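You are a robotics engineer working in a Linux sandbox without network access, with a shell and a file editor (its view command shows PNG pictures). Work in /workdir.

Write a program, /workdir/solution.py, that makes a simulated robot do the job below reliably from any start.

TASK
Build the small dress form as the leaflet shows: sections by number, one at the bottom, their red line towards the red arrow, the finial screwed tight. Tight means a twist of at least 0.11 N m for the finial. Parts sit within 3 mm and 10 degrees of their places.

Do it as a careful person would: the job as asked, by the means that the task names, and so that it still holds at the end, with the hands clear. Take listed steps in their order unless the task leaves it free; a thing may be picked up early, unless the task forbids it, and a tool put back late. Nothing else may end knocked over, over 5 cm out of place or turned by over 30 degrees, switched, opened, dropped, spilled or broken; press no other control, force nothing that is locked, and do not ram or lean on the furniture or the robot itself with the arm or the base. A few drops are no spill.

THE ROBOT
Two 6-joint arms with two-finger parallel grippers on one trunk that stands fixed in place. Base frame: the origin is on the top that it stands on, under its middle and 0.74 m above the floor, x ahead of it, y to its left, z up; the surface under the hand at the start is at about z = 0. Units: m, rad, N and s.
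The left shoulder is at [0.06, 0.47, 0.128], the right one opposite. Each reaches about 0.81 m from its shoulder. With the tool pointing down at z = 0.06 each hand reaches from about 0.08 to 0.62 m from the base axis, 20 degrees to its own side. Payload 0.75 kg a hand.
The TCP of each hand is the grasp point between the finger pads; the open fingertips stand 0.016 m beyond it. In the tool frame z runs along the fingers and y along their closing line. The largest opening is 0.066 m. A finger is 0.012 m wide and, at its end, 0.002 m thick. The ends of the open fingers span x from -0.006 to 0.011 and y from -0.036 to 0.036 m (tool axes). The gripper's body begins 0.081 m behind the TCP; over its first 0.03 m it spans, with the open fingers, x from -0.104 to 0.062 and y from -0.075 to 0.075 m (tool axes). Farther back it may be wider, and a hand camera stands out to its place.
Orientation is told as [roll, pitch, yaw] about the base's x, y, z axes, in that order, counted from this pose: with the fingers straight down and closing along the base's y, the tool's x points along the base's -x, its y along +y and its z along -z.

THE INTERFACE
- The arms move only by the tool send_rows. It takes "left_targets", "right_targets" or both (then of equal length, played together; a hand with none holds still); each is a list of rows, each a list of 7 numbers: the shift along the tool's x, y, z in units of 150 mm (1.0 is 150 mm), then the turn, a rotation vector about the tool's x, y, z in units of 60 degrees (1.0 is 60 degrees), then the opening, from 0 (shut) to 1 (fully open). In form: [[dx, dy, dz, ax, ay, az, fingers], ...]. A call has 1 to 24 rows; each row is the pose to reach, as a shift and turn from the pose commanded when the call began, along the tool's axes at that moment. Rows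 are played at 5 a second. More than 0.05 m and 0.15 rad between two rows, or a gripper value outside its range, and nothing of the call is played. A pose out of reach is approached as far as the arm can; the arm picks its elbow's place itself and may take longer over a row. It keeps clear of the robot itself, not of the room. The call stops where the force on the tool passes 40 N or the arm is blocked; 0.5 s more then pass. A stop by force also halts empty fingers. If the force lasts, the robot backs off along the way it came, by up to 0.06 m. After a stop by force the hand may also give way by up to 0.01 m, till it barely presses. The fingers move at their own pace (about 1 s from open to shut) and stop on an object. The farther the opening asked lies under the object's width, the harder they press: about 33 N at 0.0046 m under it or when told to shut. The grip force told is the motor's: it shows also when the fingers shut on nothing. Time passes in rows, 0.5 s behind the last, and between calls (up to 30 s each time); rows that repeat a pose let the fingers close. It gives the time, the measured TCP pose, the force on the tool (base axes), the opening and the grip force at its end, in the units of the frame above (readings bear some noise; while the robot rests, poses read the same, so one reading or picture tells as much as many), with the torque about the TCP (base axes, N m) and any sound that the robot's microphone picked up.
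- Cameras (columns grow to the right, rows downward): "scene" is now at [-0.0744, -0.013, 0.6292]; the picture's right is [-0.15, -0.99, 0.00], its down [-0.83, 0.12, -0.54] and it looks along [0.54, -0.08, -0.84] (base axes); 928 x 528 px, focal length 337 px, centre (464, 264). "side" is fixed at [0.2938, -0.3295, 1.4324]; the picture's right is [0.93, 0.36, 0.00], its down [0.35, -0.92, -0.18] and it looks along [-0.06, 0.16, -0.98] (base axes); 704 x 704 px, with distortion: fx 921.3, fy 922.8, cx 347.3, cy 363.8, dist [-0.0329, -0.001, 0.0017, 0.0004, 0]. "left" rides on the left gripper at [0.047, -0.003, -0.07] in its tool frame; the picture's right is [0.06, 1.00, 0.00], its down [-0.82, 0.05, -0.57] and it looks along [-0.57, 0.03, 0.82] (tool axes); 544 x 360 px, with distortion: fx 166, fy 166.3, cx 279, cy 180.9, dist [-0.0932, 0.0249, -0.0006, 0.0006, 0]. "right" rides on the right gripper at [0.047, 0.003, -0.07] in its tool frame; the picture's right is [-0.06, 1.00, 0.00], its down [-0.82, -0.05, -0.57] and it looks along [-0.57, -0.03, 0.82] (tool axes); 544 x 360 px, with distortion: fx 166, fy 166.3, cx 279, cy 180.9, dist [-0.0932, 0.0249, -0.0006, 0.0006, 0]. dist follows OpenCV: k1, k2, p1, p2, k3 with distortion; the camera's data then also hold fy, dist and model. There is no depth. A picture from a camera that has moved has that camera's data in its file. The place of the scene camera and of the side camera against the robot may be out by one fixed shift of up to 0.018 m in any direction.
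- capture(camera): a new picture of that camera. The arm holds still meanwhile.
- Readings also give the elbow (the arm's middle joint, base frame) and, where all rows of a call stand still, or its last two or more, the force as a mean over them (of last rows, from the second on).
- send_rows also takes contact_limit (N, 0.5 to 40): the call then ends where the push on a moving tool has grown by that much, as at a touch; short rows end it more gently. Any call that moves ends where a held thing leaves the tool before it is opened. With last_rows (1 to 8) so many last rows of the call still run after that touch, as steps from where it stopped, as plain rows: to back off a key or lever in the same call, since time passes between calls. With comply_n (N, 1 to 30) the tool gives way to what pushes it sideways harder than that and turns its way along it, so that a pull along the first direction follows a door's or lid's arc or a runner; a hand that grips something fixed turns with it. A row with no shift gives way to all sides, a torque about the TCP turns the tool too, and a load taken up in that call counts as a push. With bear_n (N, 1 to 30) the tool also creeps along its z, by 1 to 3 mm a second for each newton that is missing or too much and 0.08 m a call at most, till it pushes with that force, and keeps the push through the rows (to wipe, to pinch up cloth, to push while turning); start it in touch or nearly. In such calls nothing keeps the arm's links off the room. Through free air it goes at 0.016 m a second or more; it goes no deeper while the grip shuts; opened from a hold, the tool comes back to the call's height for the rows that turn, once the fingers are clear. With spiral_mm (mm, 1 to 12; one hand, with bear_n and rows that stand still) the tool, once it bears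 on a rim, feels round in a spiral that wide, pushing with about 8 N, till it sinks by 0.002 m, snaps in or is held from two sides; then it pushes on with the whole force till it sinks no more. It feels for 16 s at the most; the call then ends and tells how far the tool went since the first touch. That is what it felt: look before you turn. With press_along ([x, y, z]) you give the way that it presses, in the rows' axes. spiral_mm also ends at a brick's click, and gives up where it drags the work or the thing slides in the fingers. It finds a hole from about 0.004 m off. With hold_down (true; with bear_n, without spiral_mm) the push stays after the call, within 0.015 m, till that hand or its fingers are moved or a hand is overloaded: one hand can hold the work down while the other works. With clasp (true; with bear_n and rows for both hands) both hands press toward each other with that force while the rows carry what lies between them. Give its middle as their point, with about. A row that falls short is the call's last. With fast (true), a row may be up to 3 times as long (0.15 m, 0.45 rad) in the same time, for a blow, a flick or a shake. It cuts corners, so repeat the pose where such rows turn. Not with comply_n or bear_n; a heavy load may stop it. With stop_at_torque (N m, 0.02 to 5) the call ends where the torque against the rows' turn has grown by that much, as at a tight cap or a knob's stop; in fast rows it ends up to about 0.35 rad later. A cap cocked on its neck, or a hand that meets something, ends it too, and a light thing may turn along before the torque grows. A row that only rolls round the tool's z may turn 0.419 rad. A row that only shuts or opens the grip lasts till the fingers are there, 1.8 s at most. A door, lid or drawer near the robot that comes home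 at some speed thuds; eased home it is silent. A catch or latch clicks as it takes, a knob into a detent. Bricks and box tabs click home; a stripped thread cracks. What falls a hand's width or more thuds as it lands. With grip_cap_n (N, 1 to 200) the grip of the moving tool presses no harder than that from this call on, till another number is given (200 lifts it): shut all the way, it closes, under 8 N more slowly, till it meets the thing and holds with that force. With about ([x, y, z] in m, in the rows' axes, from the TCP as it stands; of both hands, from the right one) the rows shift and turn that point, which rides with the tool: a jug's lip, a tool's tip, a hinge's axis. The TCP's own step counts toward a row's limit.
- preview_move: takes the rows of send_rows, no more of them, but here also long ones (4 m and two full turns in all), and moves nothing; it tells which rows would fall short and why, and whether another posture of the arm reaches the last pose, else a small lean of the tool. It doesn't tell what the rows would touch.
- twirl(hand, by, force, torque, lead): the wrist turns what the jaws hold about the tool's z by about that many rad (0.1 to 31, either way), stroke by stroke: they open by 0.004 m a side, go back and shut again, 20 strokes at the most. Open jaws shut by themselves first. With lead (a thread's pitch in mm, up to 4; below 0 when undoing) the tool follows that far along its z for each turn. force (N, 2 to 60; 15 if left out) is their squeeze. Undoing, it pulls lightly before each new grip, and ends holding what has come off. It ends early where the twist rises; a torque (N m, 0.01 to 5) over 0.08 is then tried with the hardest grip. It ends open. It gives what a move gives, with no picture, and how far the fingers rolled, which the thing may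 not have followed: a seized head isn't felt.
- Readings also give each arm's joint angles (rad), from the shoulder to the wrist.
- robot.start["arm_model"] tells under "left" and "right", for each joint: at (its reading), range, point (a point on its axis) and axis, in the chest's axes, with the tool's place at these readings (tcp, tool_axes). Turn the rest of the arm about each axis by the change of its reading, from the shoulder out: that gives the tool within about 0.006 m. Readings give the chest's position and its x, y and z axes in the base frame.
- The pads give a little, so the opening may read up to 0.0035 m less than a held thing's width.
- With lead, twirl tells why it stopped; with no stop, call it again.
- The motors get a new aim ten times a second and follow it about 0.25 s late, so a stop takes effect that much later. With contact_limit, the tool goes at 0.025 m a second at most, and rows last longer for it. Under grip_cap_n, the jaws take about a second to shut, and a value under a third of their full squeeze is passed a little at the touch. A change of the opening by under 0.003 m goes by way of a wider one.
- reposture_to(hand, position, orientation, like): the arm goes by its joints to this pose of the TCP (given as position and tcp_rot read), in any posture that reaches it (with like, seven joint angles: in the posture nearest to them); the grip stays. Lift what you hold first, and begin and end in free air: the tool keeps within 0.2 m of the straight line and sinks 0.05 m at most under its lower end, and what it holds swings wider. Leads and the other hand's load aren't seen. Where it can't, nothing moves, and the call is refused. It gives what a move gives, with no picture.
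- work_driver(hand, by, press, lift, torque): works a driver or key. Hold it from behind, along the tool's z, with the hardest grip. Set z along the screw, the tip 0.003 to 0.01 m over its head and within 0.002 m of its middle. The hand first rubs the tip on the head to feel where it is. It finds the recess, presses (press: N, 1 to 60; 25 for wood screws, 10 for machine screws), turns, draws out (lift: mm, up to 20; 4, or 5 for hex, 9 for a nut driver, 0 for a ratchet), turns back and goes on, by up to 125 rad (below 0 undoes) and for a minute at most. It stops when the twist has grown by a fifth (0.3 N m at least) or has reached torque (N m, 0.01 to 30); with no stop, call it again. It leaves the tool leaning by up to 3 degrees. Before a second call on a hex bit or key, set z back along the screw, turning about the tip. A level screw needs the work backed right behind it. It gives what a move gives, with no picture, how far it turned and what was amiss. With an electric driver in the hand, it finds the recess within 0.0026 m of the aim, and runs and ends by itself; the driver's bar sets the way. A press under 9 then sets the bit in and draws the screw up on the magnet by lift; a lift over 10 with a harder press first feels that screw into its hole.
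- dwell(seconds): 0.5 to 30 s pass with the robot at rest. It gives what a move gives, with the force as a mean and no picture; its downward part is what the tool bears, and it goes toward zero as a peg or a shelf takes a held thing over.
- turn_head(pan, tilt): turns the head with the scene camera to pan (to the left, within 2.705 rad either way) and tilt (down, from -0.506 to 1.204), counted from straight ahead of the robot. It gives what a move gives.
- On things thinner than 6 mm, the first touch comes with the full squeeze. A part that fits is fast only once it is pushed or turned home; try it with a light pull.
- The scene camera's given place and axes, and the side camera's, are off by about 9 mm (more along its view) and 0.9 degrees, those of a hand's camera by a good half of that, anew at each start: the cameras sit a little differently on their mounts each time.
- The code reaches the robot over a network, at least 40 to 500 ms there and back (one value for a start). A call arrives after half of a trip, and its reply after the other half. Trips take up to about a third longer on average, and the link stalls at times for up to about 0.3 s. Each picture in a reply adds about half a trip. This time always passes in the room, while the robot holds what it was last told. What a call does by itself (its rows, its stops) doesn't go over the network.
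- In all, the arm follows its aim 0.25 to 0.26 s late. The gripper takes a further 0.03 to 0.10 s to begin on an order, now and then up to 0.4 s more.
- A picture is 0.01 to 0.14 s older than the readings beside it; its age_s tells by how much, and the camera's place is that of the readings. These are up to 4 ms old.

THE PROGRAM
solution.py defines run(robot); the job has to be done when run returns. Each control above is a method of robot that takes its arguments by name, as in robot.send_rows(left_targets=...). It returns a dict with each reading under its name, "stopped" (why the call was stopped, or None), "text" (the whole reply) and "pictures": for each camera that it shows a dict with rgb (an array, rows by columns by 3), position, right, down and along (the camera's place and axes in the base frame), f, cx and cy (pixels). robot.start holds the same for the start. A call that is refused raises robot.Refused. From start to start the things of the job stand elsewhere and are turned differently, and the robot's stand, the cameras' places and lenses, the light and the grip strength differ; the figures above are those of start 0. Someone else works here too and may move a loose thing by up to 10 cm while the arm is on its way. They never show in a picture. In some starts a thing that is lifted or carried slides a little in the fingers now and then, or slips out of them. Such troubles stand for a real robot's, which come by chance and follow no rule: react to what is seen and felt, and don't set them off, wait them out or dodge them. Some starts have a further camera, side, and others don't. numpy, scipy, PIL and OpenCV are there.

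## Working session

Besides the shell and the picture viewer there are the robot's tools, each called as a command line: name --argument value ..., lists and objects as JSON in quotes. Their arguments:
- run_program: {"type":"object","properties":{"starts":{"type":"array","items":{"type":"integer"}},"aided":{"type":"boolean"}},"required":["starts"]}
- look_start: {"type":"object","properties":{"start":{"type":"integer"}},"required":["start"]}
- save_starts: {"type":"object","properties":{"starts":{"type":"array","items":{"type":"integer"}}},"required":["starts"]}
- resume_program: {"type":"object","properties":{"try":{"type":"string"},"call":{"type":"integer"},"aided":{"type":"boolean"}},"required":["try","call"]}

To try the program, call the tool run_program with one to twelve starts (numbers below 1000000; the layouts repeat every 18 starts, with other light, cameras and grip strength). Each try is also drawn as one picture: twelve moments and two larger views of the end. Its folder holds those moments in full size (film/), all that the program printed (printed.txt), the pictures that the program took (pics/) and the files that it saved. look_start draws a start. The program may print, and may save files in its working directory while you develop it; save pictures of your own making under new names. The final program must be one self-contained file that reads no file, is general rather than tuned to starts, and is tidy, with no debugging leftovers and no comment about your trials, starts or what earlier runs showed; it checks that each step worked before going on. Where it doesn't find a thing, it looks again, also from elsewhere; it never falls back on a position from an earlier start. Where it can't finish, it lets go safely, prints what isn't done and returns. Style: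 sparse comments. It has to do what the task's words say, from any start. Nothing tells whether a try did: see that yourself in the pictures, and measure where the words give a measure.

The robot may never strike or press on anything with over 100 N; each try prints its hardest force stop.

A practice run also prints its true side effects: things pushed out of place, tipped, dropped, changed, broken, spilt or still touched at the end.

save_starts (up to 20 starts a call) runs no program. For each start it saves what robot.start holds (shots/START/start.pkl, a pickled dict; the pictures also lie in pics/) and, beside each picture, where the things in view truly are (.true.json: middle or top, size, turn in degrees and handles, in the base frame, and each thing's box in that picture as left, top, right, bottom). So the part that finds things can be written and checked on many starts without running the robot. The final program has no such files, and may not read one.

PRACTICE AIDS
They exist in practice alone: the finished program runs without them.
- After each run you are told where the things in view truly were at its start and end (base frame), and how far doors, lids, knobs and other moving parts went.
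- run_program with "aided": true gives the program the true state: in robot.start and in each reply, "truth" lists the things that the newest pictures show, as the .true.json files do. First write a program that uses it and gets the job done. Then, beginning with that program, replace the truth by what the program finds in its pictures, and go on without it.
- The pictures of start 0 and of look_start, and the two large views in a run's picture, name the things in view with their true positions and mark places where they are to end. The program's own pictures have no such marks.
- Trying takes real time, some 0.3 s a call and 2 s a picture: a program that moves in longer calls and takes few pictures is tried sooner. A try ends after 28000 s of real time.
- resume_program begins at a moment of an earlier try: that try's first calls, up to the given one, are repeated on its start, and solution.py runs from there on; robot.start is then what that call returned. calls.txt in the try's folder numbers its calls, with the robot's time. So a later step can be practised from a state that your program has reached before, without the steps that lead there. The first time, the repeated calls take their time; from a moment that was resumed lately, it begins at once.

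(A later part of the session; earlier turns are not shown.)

```bash
cd /workdir && cat src/see.py src/plan.py src/x0.py
```

```text
def sample(image, pixels):
    pixels = np.asarray(pixels, np.float32)
    values = cv2.remap(image, pixels.reshape(-1, pixels.shape[-2], 2), None, cv2.INTER_CUBIC)
    return np.maximum(values, 0).reshape(pixels.shape[:-1] + image.shape[2:])


def contrast(a, b):
    """From 0 to 1, how much two colours differ."""
    change = np.log((a + 40) / (b + 40))
    size = norm(2.5 * change - 1.5 * change.mean(-1, keepdims=True))
    return size / (size + 0.3)


def likeness(colours):
    """How much the colours are like the wood, the cloth and the brown of the parts."""
    r, g, b = np.moveaxis(np.log(colours + 8), -1, 0)
    red, warm = colours[..., 0], r - b
    return np.array([ramp(warm, 0.42, 0.56) * ramp(red, 60, 100) * ramp(r - g, 0.5, 0.36),
                     ramp(warm, 0.37, 0.3) * ramp(r - g, -0.1, -0.03) * ramp(warm + red / 1200, 0.1, 0.18),
                     np.maximum(ramp(warm, 0.2, 0.45) * ramp(red, 110, 80), ramp(warm - 1.55 * (g - b), 0.04, 0.08))])


def evidence(view, pose, outline, reach, count):
    """How much an edge of the right kind shows at shifts of up to reach metres across each point of an outline."""
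    points, tangents, kinds = outline(pose.inv(view.pose.p))
    pixels = view.project(pose(points))
    across = unit(view.project(pose(points + 1e-4 * tangents)) - pixels)[:, ::-1] * [1, -1]
    zoom = view.focal[0] / np.median(norm(pose(points) - view.pose.p))
    shifts = np.linspace(-reach, reach, count) * zoom
    deep = max(1.7, 0.0025 * zoom)
    far_in, near_in, on, near_out, far_out = [sample(view.rgb, pixels[:, None] + across[:, None] * (shifts + k)[:, None])
                                              for k in (-deep, -0.9, 0, 0.9, deep)]
    table = contrast(near_in, near_out)
    for kind in set(kinds):
        mine = kinds == kind
        inside, outside = far_in[mine], far_out[mine]
        if kind <= BROWN:
            table[mine] *= (0.25 + 0.75 * likeness(inside)[kind]) * (1 - 0.6 * likeness(outside)[kind])
        elif kind == HOLE:
            table[mine] *= near_in[mine, :, 0] < near_out[mine, :, 0]
        elif kind == INK:
            darker = np.log((np.sqrt(inside * outside)[..., 0] + 20) / (on[mine, :, 0] + 20))
            table[mine] = darker / (np.abs(darker) + 0.25)
    return table * (np.minimum(far_in, far_out).sum(-1) > 0), points, across / (shifts[1] - shifts[0])


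def fit_edges(sights, pose, spread, scopes=(1.0, 0.4)):
    """Moves a model till its edges lie on those of the pictures; gives how well it fits, and the pose.

    A sight is a view and the function that gives the model's outline.
    """
    random = np.random.default_rng(0)
    first, spread = pose, np.array(spread, float)
    for scope in scopes:
        tables, slopes = [], []
        for view, outline in sights:
            table, points, across = evidence(view, pose, outline, scope * (0.004 + 2.5 * max(*spread[:3], 0.002)), 101)
            shifted = np.array([view.project((pose + step / 100)(points)) for step in np.diag(spread)])
            slopes.append(100 * dot(shifted - view.project(pose(points)), across))
            tables.append(table)
        table, slope = np.vstack(tables), np.hstack(slopes)
        table[:, [0, -1]] = 0
        moved = (pose - first) / np.maximum(spread, 1e-3)
        middle, cover = np.zeros(6), np.eye(6) * scope ** 2
        for _ in range(16):
            steps = random.multivariate_normal(middle, cover, 400)
            fits = table[np.arange(len(table)), np.clip(steps @ slope + 50.5, 0, 100).astype(int)].mean(1)
            fits -= 0.002 * norm(steps + moved) ** 2
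            best = steps[np.argsort(-fits)[:24]]
            middle, cover = best.mean(0), 0.2 * cover + 0.8 * (best - middle).T @ (best - middle) / len(best)
        pose = pose + middle * spread
    return fits.max(), pose


def blur(image, size):
    return cv2.GaussianBlur(image.astype(np.float32), (0, 0), size)


def peaks(view, level, strength):
    """The places on a level where a function of the picture, seen from above in steps of 2 mm, is strongest."""
    places = np.stack(np.meshgrid(np.arange(-0.4, 0.4, 0.002), np.arange(-0.7, 0.7, 0.002), [level]), -1)[:, :, 0]
    value = strength(sample(view.rgb, view.project(places)))
    found = (value == ndimage.maximum_filter(value, 21)) & (value > 0.3)
    found &= norm(places - view.pose.p) < 3 * view.pose.p[2] + 0.1
    return places[found][np.argsort(-value[found])]


def find_fixture(view, outline, turn, poses):
    """The best of some rough upright poses of an outline, fitted, or None."""
    poses = sorted(poses, key=lambda pose: -evidence(view, pose, outline, 0.003, 7)[0].max(1).mean())
    fits = [fit_edges([(view, outline)], pose, [0.004, 0.004, 0, 0, 0, turn]) for pose in poses[:4]]
    quality, pose = max(fits, key=lambda fit: fit[0], default=(0, None))
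    LOG['q'] = [f[0] for f in fits]  #D
    return pose if quality > 0.33 else None


def find_foot(view):
    def arrow(colours):
        return blur(ramp(colours[..., 0] / (colours[..., 1] + 8), 1.6, 2.2), 2) * blur(colours[..., 1] < 100, 8)
    return find_fixture(view, foot_edges, 0.1, [upright(spot, yaw * DEG) @ Pose([0, 0.035, 0.022])
                                                for spot in peaks(view, MAT + FOOT - 0.022, arrow)[:4]
                                                for yaw in range(0, 360, 10)])


def find_holder(view):
    def block(colours):
        wood = likeness(colours)[WOOD]
        return 2 * (blur(wood, 4) - blur(wood, 12))
    return find_fixture(view, holder_edges, 0, [upright(spot + [x, y, -HOLDER / 2])
                                                for spot in peaks(view, MAT + HOLDER / 2, block) if floor(spot)
                                                for x in np.linspace(-0.012, 0.012, 5) for y in (-0.005, 0, 0.005)])


def find_leaflet(view):
    """The ends of the leaflet's lower edge, or None."""
    white = (blur(view.rgb, 1).min(2) > 190).astype(np.uint8)
    labels, count = ndimage.label(cv2.morphologyEx(white, cv2.MORPH_CLOSE, np.ones((9, 9), np.uint8)))
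    sizes = np.bincount(labels.ravel(), white.ravel())
    if sizes.max() < 3000:
        return None
    places = view.on_level(np.argwhere(labels == sizes.argmax())[:, ::-1], 0)
    outward = max(rot(np.outer(np.arange(-15, 16) * DEG, Z))[:, :, 0],
                  key=lambda way: np.sum(places @ way < (places @ way).min() + 0.01))
    edge = places[places @ outward < (places @ outward).min() + 0.015]
    ends = edge[[edge[:, 1].argmin(), edge[:, 1].argmax()]] - 0.01 * outward
    return ends if 0.38 < norm(ends[1] - ends[0]) < 0.48 else None


def spots(view, part):
    """Places, on a level through the part, where a picture may show a part of its sort."""
    def holed(colours):
        red = colours[..., 0] + 10
        dark = 1 - blur(red, 1.6) / cv2.morphologyEx(red, cv2.MORPH_CLOSE, np.ones((11, 11)))
        return 2.5 * dark * blur(likeness(colours)[WOOD if part.digit else CLOTH] * (red > 110), 4)

    def lump(colours):
        like = likeness(colours)[part.side] * ramp(colours[..., 0] / (colours[..., 1] + 8), 2.1, 1.7)
        return np.maximum(2 * (blur(like, 4) - blur(like, 12)), 2 * holed(colours) * (part.side == CLOTH))
    return peaks(view, 0.031, holed) if part.digit else peaks(view, 0.02, lump)


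def rests(part, axes, eye, spot):
    """The ways in which a part seen at a spot may rest: on the board, on the table, or across the edge."""
    points = part.mesh.reshape(-1, 3) @ axes.T
    depth = -points[:, 2].min()
    axis = np.argmax(np.abs(spot[:2]) - BOARD)
    out = np.eye(3)[axis] * np.sign(spot[axis])
    extent = (points[points[:, 2] < 0.002 - depth] @ out).max()
    slope = MAT / max(extent + max(spot @ out - BOARD[axis], 0.004), 0.015)
    for height, tilt, least, most in ((MAT, 0, -1, 0.005), (0, 0, extent - 0.005, 1),
                                      (slope * extent, np.arctan(slope), -0.005, extent + 0.003)):
        rest = Pose(Z * (height + depth), rot(np.cross(Z, out) * tilt) @ axes)
        rest += eye + (spot - eye) * (rest(part.mark) - eye)[2] / (spot - eye)[2] - rest(part.mark)
        if least < rest.p @ out - BOARD[axis] < most:
            yield rest


def refit(views, part, pose, doubt):
    """The fit of a resting part near a pose; odd ways of resting count a little less."""
    askew = abs(wrap(pose.tilt, np.pi / 2)) > 3 * DEG
    spread = [doubt, doubt] + ([0.0015, 0.07, 0.07] if askew else [0.0004, 0.008, 0.008]) + [doubt * 40]
    quality, pose = fit_edges([(view, part.outline) for view in views], pose, spread)
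    return quality - 0.015 * askew - 0.015 * (pose.tilt > 0.8), pose


def match(views, part, spot, least=0.3):
    """The best fit of a part at a spot of the first view, as (quality, pose)."""
    if part.digit:
        turns = rot(np.outer(np.arange(0, 360, 15) * DEG, Z))
    else:
        turns = [np.eye(3), *rot(np.outer(np.arange(0, 180 if part.bore else 360, 30) * DEG, Z)) @ rot(Y * np.pi / 2)]
    rough = [(np.mean([evidence(view, rest, part.outline, 0.002, 5)[0].max(1).mean() for view in views]), rest)
             for axes in turns for rest in rests(part, axes, views[0].pose.p, spot)]
    poses = [pose for quality, pose in sorted(rough, key=lambda fit: -fit[0]) if quality > least * 0.7]
    chosen = [pose for pose in poses if pose.tilt < 0.8][:3] + [pose for pose in poses if pose.tilt > 0.8][:5]
    return max((refit(views, part, pose, 0.004) for pose in chosen), key=lambda fit: fit[0], default=(0, None))


def find_parts(view, parts, taken):
    """Those of the parts that a picture shows beside some known obstacles, as {part: (quality, pose)}."""
    places, fits, found = {}, [], {}
    for part in parts:
        sort = bool(part.digit), part.side
        if sort not in places:
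            places[sort] = [spot for spot in spots(view, part)
                            if distance(np.linspace(spot - 0.004 * Z, view.pose.p, 80), taken).min() > -0.003][:24]
        fits += [(*match([view], part, spot), part) for spot in places[sort]
                 if sum(norm(spot - mirage) < 0.03 for mirage in part.mirages) < 2]
    LOG['fits'] = [(q, p.p, p.R, part.name) for q, p, part in fits if p]  #D
    for quality, pose, part in sorted(fits, key=lambda fit: -fit[0] - 0.1 * bool(fit[2].digit)):
        if quality > 0.3 and part not in found and all(
                norm(pose.p - other.p) > 0.45 * (part.width + rival.width) for rival, (_, other) in found.items()):
            found[part] = quality, pose
    return found
def block(*spans):
    return np.array(list(itertools.product(*[np.linspace(a, b, int((b - a) / 18) + 2) for a, b in spans]))) / 1000


HAND = np.vstack([block((-20, 20), (-75, 75), (-110, -81)), block((35, 62), (-14, 14), (-100, -73)),
                  block((-105, -88), (-21, 21), (-130, -96)), block((-80, -30), (-21, 21), (-140, -105)),
                  block((-35, 35), (-40, 40), (-190, -120))])
FINGER = np.array([(x, y, z) for z in range(16, -80, -12) for y in (0, 7 - z / 4)
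                   for x in (-5 + z / 6, 13 - z / 3.5)]) / 1000


def post(a, b, radius, top):
    """An obstacle: all that lies within a radius of a level segment and below a top."""
    return [*a[:2], *b[:2], radius, top]


def distance(points, posts):
    """From each point to the nearest obstacle."""
    least = np.full(points.shape[:-1], 1.0)
    for ax, ay, bx, by, radius, top in posts:
        x, y, u, v = points[..., 0] - ax, points[..., 1] - ay, bx - ax, by - ay
        share = np.clip((x * u + y * v) / (u * u + v * v + 1e-9), 0, 1)
        least = np.minimum(least, np.maximum(np.hypot(x - share * u, y - share * v) - radius, points[..., 2] - top))
    return least


def footprint(part, pose):
    points = pose(part.cloud)
    middle = points.mean(0)
    axes = np.linalg.svd((points - middle)[:, :2], full_matrices=False)[2]
    long, short = np.abs((points - middle)[:, :2] @ axes.T).max(0)
    half = axes[0] * max(long - short, 0)
    return post(middle[:2] - half, middle[:2] + half, short + 0.002, points[:, 2].max())


def slope(right, left):
    """The leaflet as obstacles, from the ends of its lower edge."""
    along = unit(np.subtract(left, right))
    back = np.cross(along, Z)
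    return [post(right + 0.02 * along + back * depth, left - 0.02 * along + back * depth, 0.03, top)
            for depth, top in zip(np.linspace(0.03, 0.13, 6), np.minimum(np.arange(1, 7) * 0.054, 0.27))]


def floor(points):
    return np.where((np.abs(points[..., :2]) < BOARD).all(-1), MAT, 0.0)


def clearance(arm, q, posts, gap=OPEN, carried=None, ground=0.01):
    """The room around the arm for each joint set; the table counts as farther off by ground."""
    elbow, wrist, tcp, _, axes = arm.chain(np.atleast_2d(q))
    finger = FINGER + Y * gap / 2
    cloud = np.vstack([HAND, finger, finger * [1, -1, 1]] + ([] if carried is None else [carried]))
    points = np.einsum('kij,nj->kni', axes, cloud) + tcp[:, None]
    links = np.concatenate([np.linspace(elbow, wrist, 10, axis=1), (elbow + arm.shoulder)[:, None] / 2], 1)
    return np.min([distance(points, posts).min(1), (points[..., 2] - floor(points)).min(1) + ground,
                   distance(links, posts).min(1) - 0.04,
                   distance(points, [post(arm.shoulder, arm.shoulder, 0.05, 0.16)]).min(1)], axis=0)


def passable(arm, poses, posts, gap=OPEN):
    """The least room along a row of nearby poses; below zero where the joints cannot follow it."""
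    if min(map(arm.slack, poses)) < 0.03:
        return -1.0
    q = np.array([arm.joints(pose) for pose in poses])
    return clearance(arm, q, posts, gap).min() if np.abs(np.diff(q, axis=0)).max(initial=0) < 1.5 else -1.0


def route(arm, goal, posts):
    """Joint sets that lead to a true pose with room to spare."""
    start, end = arm.joints(arm.pose), arm.joints(goal)
    carried = arm.load and arm.in_hand(arm.load.cloud)
    room = lambda q: clearance(arm, q, posts, arm.gap, carried, 0.0)
    first, last = room([start, end])
    pace = np.array([0.4, 0.4, 0.35, 0.15, 0.2, 0.1])

    def lifted(pose, rise, pull):
        return arm.joints(pose + (Z * rise + (arm.shoulder - pose.p) * [pull, pull, 0]))

    def shortfall(stops):
        q = np.vstack([np.linspace(a, b, int(norm((b - a) * pace) / 0.015) + 2) for a, b in zip(stops, stops[1:])])
        gone = np.r_[0, np.cumsum(norm(np.diff(q, axis=0) * pace))]
        wanted = np.minimum(np.minimum(first + 0.1 * gone, last + 0.1 * (gone[-1] - gone)) - 0.003, 0.025)
        return (wanted - room(q)).max()

    random = np.random.default_rng(0)
    routes = [[start, end]]
    for _ in range(150):
        a, b = [lifted(pose, random.uniform(0, 0.2), random.uniform(-0.1, 0.5)) for pose in (arm.pose, goal)]
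        between = a + (b - a) * random.uniform(0, 1, 6)
        stops = [[a], [b], [a, b], [between], [a, between, b]][random.integers(5)]
        if all((q > arm.limits[:, 0] + 0.15).all() and (q < arm.limits[:, 1] - 0.15).all()
               and q[2] > arm.crook + 0.35 and q[4] > 0.3 for q in stops):
            routes.append([start, *stops, end])
    best = 0.015, None
    for stops in sorted(routes, key=lambda stops: norm(np.diff(stops, axis=0) * pace).sum()):
        best = min(best, (shortfall(stops), stops), key=lambda b: b[0])
        if best[0] <= 0:
            break
    if best[0] > 0: note('route shortfall', best[0], first, last)  #D
    if best[1] is None:
        raise Trouble(f'there is no free way for the {arm.name} arm')
    shifts = np.linspace(arm.joints(arm.read) - start, arm.joints(arm.reading_for(goal)) - end, len(best[1]))
    return best[1] + shifts
def run(robot):
    try: main(Spy(robot))
    finally: dump()
```

```bash
cd /workdir && cat src/job.py
```

```text
LEANS = 42, 48, 56
STROKE = 50 * DEG
PITCH = 0.001
TIGHT = 0.12
GRIP = 200
FEELS = (0, 0), (0, 0), (1, 0), (-1, 0), (0, 1), (0, -1)


def grasp(part, turn, lean):
    """A hand pose in the part's frame, from angles in degrees."""
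    return tool(part.hold, turn * DEG, lean * DEG) @ PAD.inv


def raised(pose, rise):
    return pose + Z * rise


def alike(part, pose, before):
    """The pose of a part; a round one is turned about its axis to lie as near as it can to an earlier pose."""
    axis = pose.R[:, 2] * (np.sign(pose.R[:, 2] @ before.R[:, 2]) if part.bore else 1)
    normal = np.cross(before.R[:, 2], axis)
    swing = rot(unit(normal) * np.arctan2(norm(normal), before.R[:, 2] @ axis))
    return pose if part.digit else Pose(pose.p, swing @ before.R)


class Bench:
    """What stands where, and how the arms get about in it."""

    def __init__(self, robot):
        self.robot = robot
        self.parts = kit()
        self.pole, self.finial = self.parts[0], self.parts[-1]
        self.arms, self.built, self.leaflet = [], [], []
        self.base = self.head = self.pan = self.socket = self.holder = None

    def seat(self, part):
        """Where a part belongs."""
        below = self.parts[1:self.parts.index(part)]
        return raised(self.socket, part.height / 2 + (-SOCKET if part is self.pole else sum(p.height for p in below)))

    def posts(self, without=()):
        found = [post(self.base.p - 0.1 * X, self.base.p - 0.04 * X, 0.05, 0.5), *self.leaflet]
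        if self.socket:
            mouth = self.socket.p
            found += [post(mouth, mouth, 0.068, mouth[2] - 0.02), post(mouth, mouth, 0.022, mouth[2])]
        if self.holder:
            found.append(post(self.holder.p, self.holder.p, 0.022, MAT + HOLDER))
        return found + [footprint(part, part.pose) for part in self.parts if part.pose and part not in without]

    def route(self, arm, pose):
        others = [post(other.shoulder, other.pose.p, 0.08, 0.7) for other in self.arms if other is not arm]
        return route(arm, pose, self.posts() + others)

    def go(self, arm, pose, **options):
        arm.sweep(self.route(arm, pose), **options)

    def park(self, but=None):
        for arm in self.arms:
            home = tool((arm.shoulder + [0.24, 0.03 * arm.side, 0]) * [1, 1, 0] + 0.22 * Z, -arm.side * 45 * DEG)
            if arm is not but and norm(arm.pose.p - home.p) > 0.05:
                self.go(arm, home, rest=0)

    def scene(self, pan=0.0):
        turned, self.pan = pan != self.pan, pan
        if turned:
            self.robot.turn_head(pan=pan, tilt=1.1)
        view = View(self.robot.capture(camera='scene')['pictures']['scene'])
        self.base = self.base or find_board(view)
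        if self.base:
            view.pose = (self.head or self.base) @ view.told
            fit = fit_board(view) if turned or not self.head else fit_grid(view)
            if fit:
                view.pose, self.head = fit[0], fit[0] @ view.told.inv
        keep_view('scene', view)  #D
        return view

    def find_fixtures(self):
        for pan in 0.0, 0.7, -0.7:
            view = self.scene(pan)
            if self.head:
                self.socket, self.holder = find_foot(view) or self.socket, find_holder(view) or self.holder
            if self.socket and self.holder:
                self.pole.pose, self.pole.views = raised(self.holder, POLE / 2), [view]
                return view

    def begin(self):
        self.find_fixtures()
        if not self.head:
            raise Trouble('the board is not to be seen')
        self.arms = [Arm(self.robot, name, self.base) for name in ('left', 'right')]
        for arm in self.arms:
            arm.look(self.robot.start['pictures'][arm.name], search=6 * DEG)
        self.leaflet = slope([BOARD[0] + 0.03, -0.35, 0], [BOARD[0] + 0.03, 0.35, 0])
        self.park()
        view = self.find_fixtures()
        if not view:
            raise Trouble('the foot or the pole is not to be seen')
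        edge = find_leaflet(view)
        if edge is not None:
            self.leaflet = slope(*edge)
        note('socket', fp(self.socket), 'holder', fp(self.holder), 'leaflet', edge is not None and [fmt(e) for e in edge])  #D
        self.survey(view)
        for arm in self.arms[::-1]:
            self.park(but=arm)
            self.calibrate(arm)

    def calibrate(self, arm):
        for x, y, z, heading, lean in ((-0.03, 0.32, 0.13, -70, 0), (-0.05, 0.3, 0.13, 90, 0), (-0.03, 0.3, 0.13, 180, 0),
                                       (-0.07, 0.2, 0.12, 90, 45), (-0.07, 0.03, 0.12, 90, 45), (-0.06, 0.03, 0.28, 90, 48)):
            pose = tool([x, y * arm.side, z], -arm.side * heading * DEG, lean * DEG)
            if passable(arm, [pose], self.posts()) > 0.02:
                self.go(arm, pose)
                arm.look(search=6 * DEG)

    def survey(self, view):
        """Finds the loose parts that are not, or no longer, where they were thought to be."""
        loose = [part for part in self.parts[1:] if part not in self.built]
        unsure = [part for part in loose if not part.pose or refit([view], part, part.pose, 0.002)[0] < 0.42]
        for part, (quality, pose) in find_parts(view, unsure, self.posts(unsure)).items():
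            note('survey', part.name, '%.2f' % quality, fe(part, pose))  #D
            if quality > (0.42 if part.digit else 0.5):
                part.pose, part.views = pose, [view]

    def lookouts(self):
        """Views from ever more places."""
        self.park()
        for pan in 0.0, 0.7, -0.7:
            yield self.scene(pan)
        for arm in self.arms:
            for x, y in (0.06, 0.5), (0.08, 0.32), (0.06, 0.14), (-0.15, 0.14), (-0.08, 0.34):
                pose = tool([x, y * arm.side, 0.16], -arm.side * 90 * DEG, -10 * DEG)
                if passable(arm, [pose], self.posts()) > 0.02:
                    self.go(arm, pose)
                    yield arm.look()
            yield self.scene()
            self.park()

    def search(self, part):
        for view in self.lookouts():
            self.survey(view)
            if part.pose:
                return
        raise Lost(f'the {part.name} is not to be found')

    def inspect(self, arm, part):
        """Has a close look at a part; its pose is None if it is not there."""
        view, before = arm.look(), part.pose
        LOG['views'][-1]['what'] = ('inspect', part.name)  #D
        part.views = part.views[:1] + part.views[1:][-1:] + [view]
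        if part is self.pole:
            _, self.holder = fit_edges([(v, holder_edges) for v in part.views], self.holder, [0.002, 0.002, 0, 0, 0, 0])
            part.pose = raised(self.holder, POLE / 2)
            return
        joint, pose = match(part.views, part, before(part.mark))
        quality, close = refit([view], part, pose or before, 0.002)
        note('inspect', part.name, '%.2f %.2f' % (joint, quality), fe(part, pose), 'own', fe(part, close))  #D
        if pose and quality > 0.35 and norm(close.p - pose.p) < 0.004:
            part.pose = alike(part, pose, before)
        else:
            part.pose = None
            part.mirages.append(before.p)


class Job(Bench):
    def fitting_grasp(self, arm, part):
        """The turn and lean with which an arm can bring a part to its seat, or None."""
        seat = self.seat(part)
        turn = 180 * (seat.inv(arm.shoulder)[0] > 0)
        if part in (self.pole, self.finial):
            return turn, 54
        rise = self.socket.p[2] - SOCKET + POLE + 0.05 - seat.p[2]
        for lean in LEANS:
            hand = seat @ grasp(part, turn, lean)
            if passable(arm, [raised(hand, r) for r in np.linspace(0, rise, 6)], self.posts(self.parts[1:])) > 0.012:
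                return turn, lean

    def can_pick(self, arm, part, hand, room=0.003):
        return passable(arm, [hand, raised(hand, 0.025), raised(hand, 0.05)], self.posts([part])) > room

    def free_spots(self, arm, part, axes):
        """Poses in which the part would rest on the board, turned about the vertical from some axes."""
        posts, height = self.posts([part]), MAT - (part.cloud @ axes[2]).min()
        spots = [Pose([x, y * arm.side, height], rot(Z * turn * DEG) @ axes) for x in np.arange(-0.09, 0.1, 0.03)
                 for y in np.arange(-0.06, 0.37, 0.03) for turn in range(-180, 180, 20)]
        best = Pose(self.socket.p + Y * arm.side * 0.15, axes)
        spots.sort(key=lambda spot: norm((spot - best) * [1, 1, 0, 0, 0, 0.12]))
        return (spot for spot in spots if distance(spot(part.cloud), posts).min() > 0.015)

    def grasps(self, arm, part, leans):
        """The grasps with which an arm can lift a part where it lies, as (turn, hand pose in the part's frame)."""
        sideways = np.arctan2(part.pose.R[2, 1], part.pose.R[2, 0]) / DEG
        turns = ((0, 180) if part.digit else range(0, 360, 90) if part is self.pole else
                 (sideways, sideways + 180) if part.pose.tilt > 10 * DEG else range(0, 360, 15))
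        for lean in leans:
            hands = [(turn, grasp(part, turn, lean)) for turn in turns]
            for turn, hand in sorted(hands, key=lambda h: norm(arm.joints(part.pose @ h[1])[[3, 5]])):
                if self.can_pick(arm, part, part.pose @ hand):
                    yield turn, hand

    def plans(self, part):
        """Ways to take a part up, as (arm, hand pose in the part's frame, where to set it down first or None)."""
        arms = sorted(self.arms, key=lambda arm: norm(arm.shoulder - part.pose.p))
        for arm in arms:
            fitting = self.fitting_grasp(arm, part)
            if not fitting:
                continue
            if part.pose.tilt < 4 * DEG:
                yield from ((arm, hand, None) for turn, hand in self.grasps(arm, part, [lean for lean in (fitting[1], 56)])
                            if turn == fitting[0] or not part.digit)
            spots = (spot for spot in self.free_spots(arm, part, self.socket.R)
                     if self.can_pick(arm, part, spot @ grasp(part, *fitting), 0.01))
            spots = list(itertools.islice(spots, 12))
            for turn, hand in self.grasps(arm, part, (0, 15, -15, 30, -34, 45, -45, 56)):
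                swivel = upright(0 * Z, 0 if part.digit else (fitting[0] - turn) * DEG)
                spot = next((spot for spot in spots if self.can_pick(arm, part, spot @ swivel @ hand)), None)
                if spot:
                    yield arm, hand, spot @ swivel
        lying = part.pose.tilt > 0.8
        for arm in arms:
            for turn, hand in self.grasps(arm, part, (90, -90, 70, -70, 110, -110) if lying else (0, 15, -15, 30, -34, 45)):
                spot = self.resting_spot(arm, part, hand)
                if spot:
                    yield arm, hand, spot

    def resting_spot(self, arm, part, hand):
        """Where a hand can lay a part down: upright if the hand holds it from above, else on its side."""
        axes = upright(0 * Z, -arm.side * 90 * DEG - np.arctan2(-hand.R[0, 1], hand.R[1, 1])).R
        if hand.tilt < 118 * DEG or part is self.pole:
            axes = rot(unit(np.cross(Z, axes @ hand.R[:, 2])) * np.pi / 2) @ axes
        return next((spot for spot in self.free_spots(arm, part, axes) if self.can_pick(arm, part, spot @ hand)), None)

    def fetch(self, part):
        """Takes a part up as it must be held at the pole, setting it down to grip it anew where needed."""
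        for _ in range(8):
            if not part.pose:
                self.search(part)
            before = part.pose
            for arm, hand, spot in itertools.islice(self.plans(part), 40):
                self.park(but=arm)
                target = before @ hand
                way = unit(target.R[:, 2] * [1, 1, 0]) if part is self.pole else -Z
                with contextlib.suppress(Trouble):
                    route = self.route(arm, target + way * -0.05)
                    if arm.reaches(route, [target, target + 0.006 * unit(arm.shoulder - target.p), target]):
                        break
                note('rejected', arm.name, 'lean %.0f' % (180 - hand.tilt / DEG))  #D
            else:
                raise Lost(f'no hand can get at the {part.name}')
            note('plan', part.name, fp(part.pose), arm.name, 'lean %.0f' % (180 - hand.tilt / DEG), 'spot', fp(spot))  #D
            arm.sweep(route)
            self.inspect(arm, part)
            if (part.pose and norm((part.pose - before) * [1, 1, 1, 0.06, 0.06, 0.06]) < 0.012
                    and self.can_pick(arm, part, part.pose @ hand, 0)):
                self.pick(arm, part, hand, way)
                if not spot:
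                    return arm
                self.set_down(arm, spot)
        raise Trouble(f'the {part.name} could not be gripped')

    def pick(self, arm, part, hand, way):
        target = part.pose @ hand
        arm.line(target + way * -0.028, speed=0.06)
        arm.settle(target + way * -0.028, 0.002 if part.digit else 0.004, way=way)
        arm.line(target, speed=0.04, free=False)
        if (target.p - arm.pose.p) @ way > 0.006:
            state(arm, 'blocked', fmt(target - arm.pose))  #D
            raise Trouble(f'the fingers do not get round the {part.name}')
        arm.settle(target, 0.002, way=way)
        arm.grip(0, grip_cap_n=GRIP)
        miss = (target.p - arm.pose.p) @ target.R
        arm.load, arm.in_hand, part.pose = part, hand.inv + miss * [1, 0, 1], None
        note('gripped %.1f' % (arm.gap * 1e3), fmt(miss), fe(part, arm.held))  #D
        if not arm.holding:
            raise Trouble(f'the grip on the {part.name} failed')
        arm.line(raised(arm.pose, 0.05), speed=0.06, rest=0)

    def let_go(self, arm, pose):
        arm.grip(OPEN)
        arm.load.pose, arm.load.views, arm.load = pose, [], None

    def set_down(self, arm, spot):
        target = spot @ arm.in_hand.inv
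        self.go(arm, raised(target, 0.035), rest=1)
        arm.line(raised(target, -0.003), speed=0.04, free=False)
        note('set down', fmt(arm.held - spot), fe(arm.load, arm.held))  #D
        self.let_go(arm, spot)
        arm.line(raised(target, 0.05), rest=0)

    def face(self, arm, part):
        """Counts the turn of a held part that has no front from the side on which the arm stands."""
        turn = np.arctan2(-arm.in_hand.R[1, 0], arm.in_hand.R[1, 1])
        arm.in_hand = arm.in_hand @ upright(0 * Z, turn - self.fitting_grasp(arm, part)[0] * DEG)

    def plant(self, arm):
        end = arm.in_hand @ Pose(-Z * POLE / 2)
        self.go(arm, raised(self.socket, 0.035) @ end.inv, rest=0)
        for x, y in FEELS:
            arm.line(raised(self.socket, 0.02) @ end.inv)
            own, scene = arm.look(), self.scene()
            sights = [(own, pole_edges(0, 0.045)), (scene, pole_edges(0.003, 0.045)), (scene, pole_edges(0.08, 0.245))]
            quality, seen = fit_edges(sights, arm.pose @ end, [0.002, 0.004, 0.004, 0.005, 0.03, 0])
            note('pole end', fmt(seen - self.socket), 'moved', fmt(seen - arm.pose @ end), '%.2f' % quality, fe(self.pole, seen @ Pose(Z * POLE / 2)))  #D
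            end = arm.pose.inv @ seen
            arm.in_hand = end @ Pose(Z * POLE / 2)
            mouth = self.socket + np.array([x, y, 0]) * 0.0012
            arm.line(raised(mouth, 0.005) @ end.inv, speed=0.03)
            arm.settle(raised(mouth, 0.004), 0.0008, end)
            arm.line(raised(mouth, -0.008) @ end.inv, speed=0.015, free=False)
            state(arm, 'probe', fmt(arm.pose @ end - self.socket))  #D
            if (arm.pose @ end - self.socket)[2] < -0.003:
                arm.line(raised(mouth, -SOCKET - 0.005) @ end.inv, speed=0.02, free=False)
                state(arm, 'push', fmt(arm.pose @ end - self.socket))  #D
                if (arm.pose @ end - self.socket)[2] < 0.006 - SOCKET:
                    return
        raise Trouble('the pole does not go into the foot')

    def find_tip(self, views):
        """The pole's upper end; the pole has some play in the foot."""
        foot, top = raised(self.socket, -SOCKET), self.built[-1]
        low = 0.04 if top is self.pole else self.seat(top).p[2] + top.height / 2 + 0.002 - foot.p[2]
        if low > POLE - 0.02:
            return np.r_[top.pose.p[:2], foot.p[2] + POLE]
        quality, pose = fit_edges([(view, pole_edges(low, POLE - 0.002)) for view in views], foot, [0, 0, 0, 0.02, 0.02, 0])
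        T = truth('pole')  #D
        if T: note('tip %.2f' % quality, fmt(pose(Z * POLE) - self.socket.p), 'err', fmt(pose(Z * POLE) - (2 * T.p - [-0.05, 0, 0.02])))  #D
        return pose(Z * POLE)

    def check_hold(self, arm):
        """Measures how a part sits in the fingers; gives the scene camera's view."""
        part, views = arm.load, [arm.look(), self.scene()]
        LOG['views'][-1]['what'] = LOG['views'][-2]['what'] = ('above', part.name); LOG['views'][-1]['held'] = arm.held.p, arm.held.R  #D
        quality, seen = fit_edges([(view, part.outline) for view in views], arm.held, [0.0015, 0.003, 0.003, 0.06, 0.02, 0.03])
        seen = alike(part, seen, arm.held)
        note('in hand %.2f' % quality, fmt(seen - arm.held), 'err', fe(part, seen), 'gap %.1f' % (arm.gap * 1e3))  #D
        if not arm.holding or quality < 0.2 or seen.tilt > 12 * DEG:
            raise Trouble(f'the {part.name} has slipped')
        arm.in_hand = arm.pose.inv @ seen
        return views[1]

    def thread(self, arm, part, depth):
        """Sets a part over the pole's tip and lowers it by some depth."""
        seat = self.seat(part)
        over = Pose([*seat.p[:2], self.socket.p[2] - SOCKET + POLE + part.height / 2], seat.R)
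        at = lambda rise: raised(over, rise) @ arm.in_hand.inv
        self.go(arm, at(0.012 + part.width / 2))
        for x, y in FEELS:
            view = self.check_hold(arm)
            over.p[:2] = self.find_tip(self.pole.views + [view])[:2] + np.array([x, y]) * 0.002
            self.pole.views = []
            arm.line(at(0.014), at(0.006), speed=0.05)
            arm.settle(raised(over, 0.005), 0.0008 if part is self.finial else 0.0013, arm.in_hand)
            arm.line(at(-0.012), speed=0.02, free=False)
            note('probe', fmt(arm.held - over), arm.force, fe(part, arm.held))  #D
            if depth > 0.01 and (arm.held - over)[2] < -0.005:
                arm.line(at(-depth - 0.006), speed=0.03, free=False)
                note('probe', fmt(arm.held - over), arm.force, fe(part, arm.held))  #D
            if (arm.held - over)[2] < -depth:
                return
            arm.line(at(0.012 + part.width / 2), speed=0.05)
        raise Trouble(f'the {part.name} does not go onto the pole')

    def stack(self, arm, part):
        self.thread(arm, part, 0.022 if part.height > 0.02 else 0.005)
        seat = self.seat(part)
        arm.line(raised(seat, 0.007) @ arm.in_hand.inv, speed=0.06, free=False)
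        note('low', fmt(arm.held - seat), arm.force, fe(part, arm.held))  #D
        if (arm.held - seat)[2] > 0.02:
            raise Trouble(f'the {part.name} sticks on the pole')
        arm.settle(raised(seat, 0.005), 0.001, arm.in_hand)
        arm.line(raised(seat, -0.003) @ arm.in_hand.inv, speed=0.02, free=False)
        note('seated', fmt(arm.held - seat), arm.force, fe(part, arm.held))  #D

    def back_off(self, arm):
        arm.line(arm.pose + (0.015 * Z - 0.075 * unit(arm.pose.R[:, 2] * [1, 1, 0])), rest=0)

    def seated(self, arm, part):
        """Looks at the form with a hand's camera and the scene camera: whether the part is in its place."""
        seat = self.seat(part)
        heading = (seat @ grasp(part, *self.fitting_grasp(arm, part))).yaw + np.pi
        self.go(arm, tool(upright(self.socket.p, heading)([-0.08, 0, 0.24]), heading, 36 * DEG))
        own = arm.look()
        self.park()
        scene = self.scene()
        LOG['views'][-1]['what'] = LOG['views'][-2]['what'] = ('placed', part.name)  #D
        self.pole.views = [own, scene]
        if part is self.pole:
            seat = raised(self.socket, -SOCKET)
            quality, pose = fit_edges([(view, pole_edges(0.04, POLE)) for view in (own, scene)], seat, [0, 0, 0, 0.02, 0.02, 0])
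        else:
            quality, pose = fit_edges([(view, part.outline) for view in (own, scene)], seat, [0.002, 0.002, 0.002, 0, 0, 0.1])
        miss = alike(part, pose, seat) - seat
        note('PLACED', part.name, '%.2f' % quality, fmt(miss), 'true', fe(part, self.seat(part), -1), 'pole', ft('pole'))  #D
        part.pose = self.seat(part) + miss
        good = quality > 0.2 and abs(miss[2]) < 0.004 and abs(miss[5]) < 10 * DEG
        if good:
            self.built.append(part)
        else:
            part.pose = None
        self.survey(scene)
        return good

    def recover(self):
        """Frees the hands: what they hold is laid on the board."""
        for arm in self.arms:
            at_pole = norm((arm.pose.p - self.socket.p)[:2]) < 0.03
            if arm.holding:
                top = self.socket.p[2] + (POLE if self.built else 0.03) * at_pole
                arm.line(raised(arm.pose, max(top - arm.held(arm.load.cloud)[:, 2].min(), 0.01)), speed=0.06)
                spot = self.resting_spot(arm, arm.load, arm.in_hand.inv)
                if not spot:
                    raise Lost(f'there is no room to lay the {arm.load.name} down')
                self.set_down(arm, spot)
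                continue
            if arm.load:
                self.let_go(arm, None)
            if at_pole:
                self.back_off(arm)
            elif arm.pose.p[2] < 0.1:
                arm.line(raised(arm.pose, 0.05))
        self.park()

    def fit(self, part):
        for _ in range(5):
            try:
                checkpoint(self, part.name)  #D
                arm = self.fetch(part)
                if not part.digit:
                    self.face(arm, part)
                if part is self.pole:
                    self.plant(arm)
                elif part is self.finial:
                    self.screw(arm)
                else:
                    self.stack(arm, part)
                self.let_go(arm, self.seat(part))
                self.back_off(arm)
                if self.seated(arm, part):
                    return
            except Lost:
                raise
            except Trouble as trouble:
                print(f'Trying again: {trouble}.')
                note('TROUBLE', ft(TN[part.name]))  #D
                self.recover()
        raise Trouble(f'the {part.name} could not be fitted')

    def screw(self, arm):
        part = self.finial
        self.thread(arm, part, 0.003)
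        checkpoint(self, 'threaded')  #D
        self.tighten(arm)

    def tighten(self, arm):
        part, seat = self.finial, self.seat(self.finial)
        way = self.socket.p - arm.shoulder
        middle = np.arctan2(way[1], way[0])
        rise = 0.007
        trim = {1: np.zeros(3), -1: np.zeros(3)}
        at = lambda share: tool(seat(part.hold) + Z * rise, middle + share * STROKE, 54 * DEG) @ PAD.inv

        def swing(end, **options):
            shares = np.linspace(-end, end, 15)[1:]
            arm.follow([arm.joints(arm.reading_for(at(s) + (trim[1] * (1 + s) + trim[-1] * (1 - s)) / 2)) for s in shares],
                       rest=0, free=False, **options)
            trim[end] = np.clip(trim[end] + 0.5 * (at(end).p - arm.pose.p), -0.006, 0.006)

        arm.grip(0.042)
        arm.line(at(0), at(-0.5), at(-1))
        for count in range(26):
            swing(1)
            b = fmt(arm.pose.p - at(1).p)  #D
            arm.grip(0, grip_cap_n=20)
            rise = max(rise - PITCH * STROKE / np.pi, 0.001)
            try:
                swing(-1, stop_at_torque=TIGHT)
            except Stopped:
                arm.grip(0.04)
                note('stopped at', fmt(arm.pose - at(1)))  #D
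                arm.line(at(-1))
                trim = {1: np.zeros(3), -1: np.zeros(3)}
            note('stroke', count, b, fmt(arm.pose.p - at(-1).p), '%.2f' % arm.torque[2], ft('finial'), ft('pole'), ft('foot'))  #D
            arm.grip(0.04)
            if count == 18: checkpoint(self, 'late')  #D


def main(robot):
    if CP: job = restore(robot, CP)  #D
    else: job = Job(robot); job.begin()  #D
    for part in job.parts:
        if part not in job.built:
            job.fit(part)
    note('END', *[p.name[:2] + fe(p, job.seat(p), -1) for p in job.parts], ft('foot'))  #D
```

```bash
cd /workdir && cat dry.py lib.py ev.py
```

```text
# offline planner test: real first scene picture (arms may hide parts -> truth fills in), perfect arm
from lib import *
import lib
def truths(s):
    T={}
    for f in glob.glob(f'/workdir/shots/{s}/**/*.true.json',recursive=True)+glob.glob(f'/workdir/shots/{s+18}/**/*.true.json',recursive=True):
        j=json.load(open(f)); j=j if isinstance(j,list) else j.get('things',j)
        for t in j: T[t['name']]=t
    return T
def send(self,aims,**o):
    for a,b in zip([self.aim]+aims,aims):
        d=a-b
        assert norm(d[:3])<0.05 and norm(d[3:])<0.15,(d,)
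    self.aim=self.read=aims[-1]; CLOCK[0]+=len(aims)*.2+.8; CLOCK[1]+=1
    self.gap=self.opening*OPEN or CUR[0].width-.001
CUR=[None];OUT=[]
def note(*a):
    if a[0]=='plan': OUT.append('%s:%s%s%s'%(a[1][0]+a[1][-1],a[3][0],a[4][5:],'' if a[6]=='None' else '>'))
    if 'route' in a[0]: OUT.append('(sf%.0f)'%(a[1]*1e3))
    if a[0] in('rejected','TROUBLE'): OUT.append(a[0])
def make(s):
    TRUTH.clear();TRUTH.update(truths(s%18));CLOCK[:]=0,0
    f=Fake(s);j=Job(f);j.base=base=Pose([*-np.array(TRUTH['dress form kit board']['centre'][:2]),0])
    j.socket, j.holder = upright([-0.05, 0, 0.043], -90 * DEG), upright([0.07, 0.16, MAT])
    T=truth('leaflet'); j.leaflet=slope(T([.21,-.0965,0]),T([-.21,-.0965,0]))
    j.arms=[Arm(f,n,base) for n in('left','right')]
    for p in j.parts:
        p.pose=true_pose(p)
        t=truth(TN[p.name]).t*DEG
        if t>0:
            out=X*np.sign(p.pose.p[0]) if abs(p.pose.p[0])-.14>abs(p.pose.p[1])-.43 else Y*np.sign(p.pose.p[1])
            p.pose=Pose(p.pose.p,rot(np.cross(Z,out)*t)@p.pose.R)
    return j
def patch():
    Arm.send=send; lib.DEAD_BAND*=0; lib.note=note; lib.checkpoint=lambda *a:0
    Arm.look=lambda *a,**k:None; Arm.reaches=lambda *a:True; Job.scene=lambda *a:None; Job.inspect=Job.survey=lambda *a:None
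    lib.fit_edges=lambda s,p,*a,**k:(1,p); LOG['views']+=[{},{}]
if __name__=='__main__':
  patch()
  for s in map(int,sys.argv[1:]):
    j=make(s); OUT.clear(); t0=time.time()
    if os.environ.get('MOVE'):
        rng=np.random.default_rng(s)
        for p in j.parts[1:]:
            for _ in range(50):
                P=p.pose+np.r_[rng.uniform(-.07,.07,2),0,0,0,rng.uniform(-3,3)]; c=P(p.cloud); fl=floor(c)
                if p.pose.tilt<.01 and fl.min()==fl.max() and distance(c,j.posts([p])+[post(a.shoulder,a.shoulder,.11,1) for a in j.arms]).min()>.008: P.p[2]=fl[0]+p.height/2; p.pose=P; break
    try:
        j.park()
        for a in j.arms[::-1]: j.park(a); j.calibrate(a)
        for p in j.parts: CUR[0]=p; w=fp(p.pose); j.fit(p)
    except Trouble as e: OUT.append(str(e)+w)
    print(s,' '.join(OUT),'%.0fs cpu %.0f'%(CLOCK[0],time.time()-t0))
import pickle,glob,json,os,sys
for _f in os.environ.get('SRC','base dbg arm kit see plan job').split(): exec(compile(open(f'/workdir/src/{_f}.py').read(),f'/workdir/src/{_f}.py','exec'))
np.set_printoptions(precision=2,suppress=True,linewidth=200)
class Fake:
    def __init__(s,n=0): s.start=pickle.load(open(f'/workdir/shots/{n}/start.pkl','rb'))
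def load(run,start='*'): return pickle.load(open(glob.glob(f'/workdir/runs/{int(run):03d}_start{start}/log.pkl')[0],'rb'))
def view_of(d):
    v=View(dict(rgb=cv2.imdecode(d['png'],1),right=X,down=Y,along=Z,position=Z,f=d['focal'][0],fy=d['focal'][1],cx=d['centre'][0]+.5,cy=d['centre'][1]+.5,dist=d['dist']),d['gains'])
    v.pose=Pose(*d['pose']); v.d=d; v.name=d['name']; TRUTH.clear(); TRUTH.update(d['truth'])
    if 'hidden' in d: v.hidden=cv2.imdecode(d['hidden'],0)>0
    return v
def save(n,a):
    a=np.clip(a,0,255).astype(np.uint8); cv2.imwrite('/workdir/v/'+n+'.png',np.ascontiguousarray(a[...,::-1]) if a.ndim==3 else a)
def tile(ims,cols):
    ims=[a if a.ndim==3 else np.dstack([a]*3) for a in ims]
    H=max(a.shape[0] for a in ims);W=max(a.shape[1] for a in ims)
    ims=[np.pad(a,((0,H-a.shape[0]),(0,W-a.shape[1]),(0,0))) for a in ims]
    while len(ims)%cols: ims.append(ims[0]*0)
    return np.vstack([np.hstack(ims[i:i+cols]) for i in range(0,len(ims),cols)])
def plane(v,P,ext,res,ticks=0.01):
    a,b=np.meshgrid(np.arange(ext[0],ext[1],res),np.arange(ext[3],ext[2],-res))
    uv=v.project(P(np.stack([a,b,a*0],-1))).astype(np.float32)
    im=np.clip(cv2.remap(v.rgb,uv[...,0],uv[...,1],cv2.INTER_CUBIC),0,255)
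    if ticks:
        m=(np.abs(wrap(a,ticks))<res*.99)&(np.abs(wrap(b,ticks))<res*.99); im[m]=[0,255,255]
        im[(np.abs(a)<res*2)&(np.abs(b)<res*2)]=[255,0,0]
    return im
def crop(v,p,r,size=380,gamma=1,pts=None):
    u=v.project(np.array(p,float)); k=size/(2*r)
    im=cv2.warpAffine(v.rgb,np.array([[k,0,size/2-k*u[0]],[0,k,size/2-k*u[1]]]),(size,size),flags=cv2.INTER_CUBIC)
    im=(np.clip(im,0,255)/255)**gamma*255
    if pts is not None:
        for q in (v.project(pts)-u)*k+size/2:
            if np.abs(q).max()<5000: cv2.circle(im,(int(round(q[0])),int(round(q[1]))),1,(255,0,255),-1)
    return np.ascontiguousarray(im[::-1,::-1]) if v.name!='scene' else im
from lib import *
K=kit()
def err(p,P):
    T=true_pose(p);t=truth(TN[p.name]).t
    return (P.p-T.p)*1e3, wrap(P.yaw-T.yaw)/DEG*bool(p.digit), P.tilt/DEG-t
if __name__=='__main__':
  for d in load(0)['views']:
    if d['name']!='scene' or d['start'] not in list(map(int,sys.argv[1:])): continue
    v=view_of(d);t=time.time();F=find_parts(v,K[1:],[post([-.05,0],[-.05,0],.068,.025),post([.07,.16],[.07,.16],.02,.044)]);o=[]
    for p in K[1:]:
        if p not in F: o.append('MISS');continue
        q,P=F[p];e,y,tl=err(p,P)
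        riv=max([f[0] for f in LOG['fits'] if f[3]!=p.name and norm(f[1]-P.p)<.02]+[0]);els=max([f[0] for f in LOG['fits'] if f[3]==p.name and min(norm(f[1]-true_pose(k).p) for k in K[1:])>.03]+[0])
        o.append('%.0f/%.0f/%.0f'%(q*100,riv*100,els*100)+('' if norm(e)<4 and abs(y)<6 and abs(tl)<8 else ' BAD%s %.0f %.0f'%(e.round(),y,tl)))
    print(d['start'],'%.0fs'%(time.time()-t),' '.join(o))
```

```bash
cd /workdir && export OMP_NUM_THREADS=1 && (time python3 dry.py 12 &  python3 dry.py 2 3; wait)
```

```text
2 pe:l54 sr:r56 s1:r56 s2:l0> s2:l56 s3:r56 s4:l42 s5:r42 s6:l0> s6:l42 s7:r42 ne:l42 fl:r56> fl:r54 794s cpu 10
3 pe:l54 sr:r56 s1:r56 s2:l0> s2:l56 s3:r0> s3:r56 s4:l0> s4:l42 s5:r42 s6:l42 s7:r42 ne:l42 fl:r45> fl:r54 813s cpu 10
Trying again: the finial could not be gripped.
Trying again: the finial could not be gripped.
Trying again: the finial could not be gripped.
Trying again: the finial could not be gripped.
Trying again: the finial could not be gripped.
12 pe:l54 sr:r56 s1:r56 s2:l0> s2:l56 s3:r56 s4:l0> s4:l42 s5:r42 s6:l42 s7:r0> s7:r42 ne:l42 fl:r90> fl:r90> fl:r90> fl:r90> fl:r90> fl:r90> fl:r90> fl:r90> TROUBLE fl:r90> fl:r90> fl:r90> fl:r90> fl:r90> fl:r90> fl:r90> fl:r90> TROUBLE fl:r90> fl:r90> fl:r90> fl:r90> fl:r90> fl:r90> fl:r90> fl:r90> TROUBLE fl:r90> fl:r90> fl:r90> fl:r90> fl:r90> fl:r90> fl:r90> fl:r90> TROUBLE fl:r90> fl:r90> fl:r90> fl:r90> fl:r90> fl:r90> fl:r90> fl:r90> TROUBLE the finial could not be fitted[159.0 -363.0 14.0] yaw 90.0 tilt 90.0 1153s cpu 38
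real	0m38.668s
user	0m37.839s
sys	0m0.078s
```

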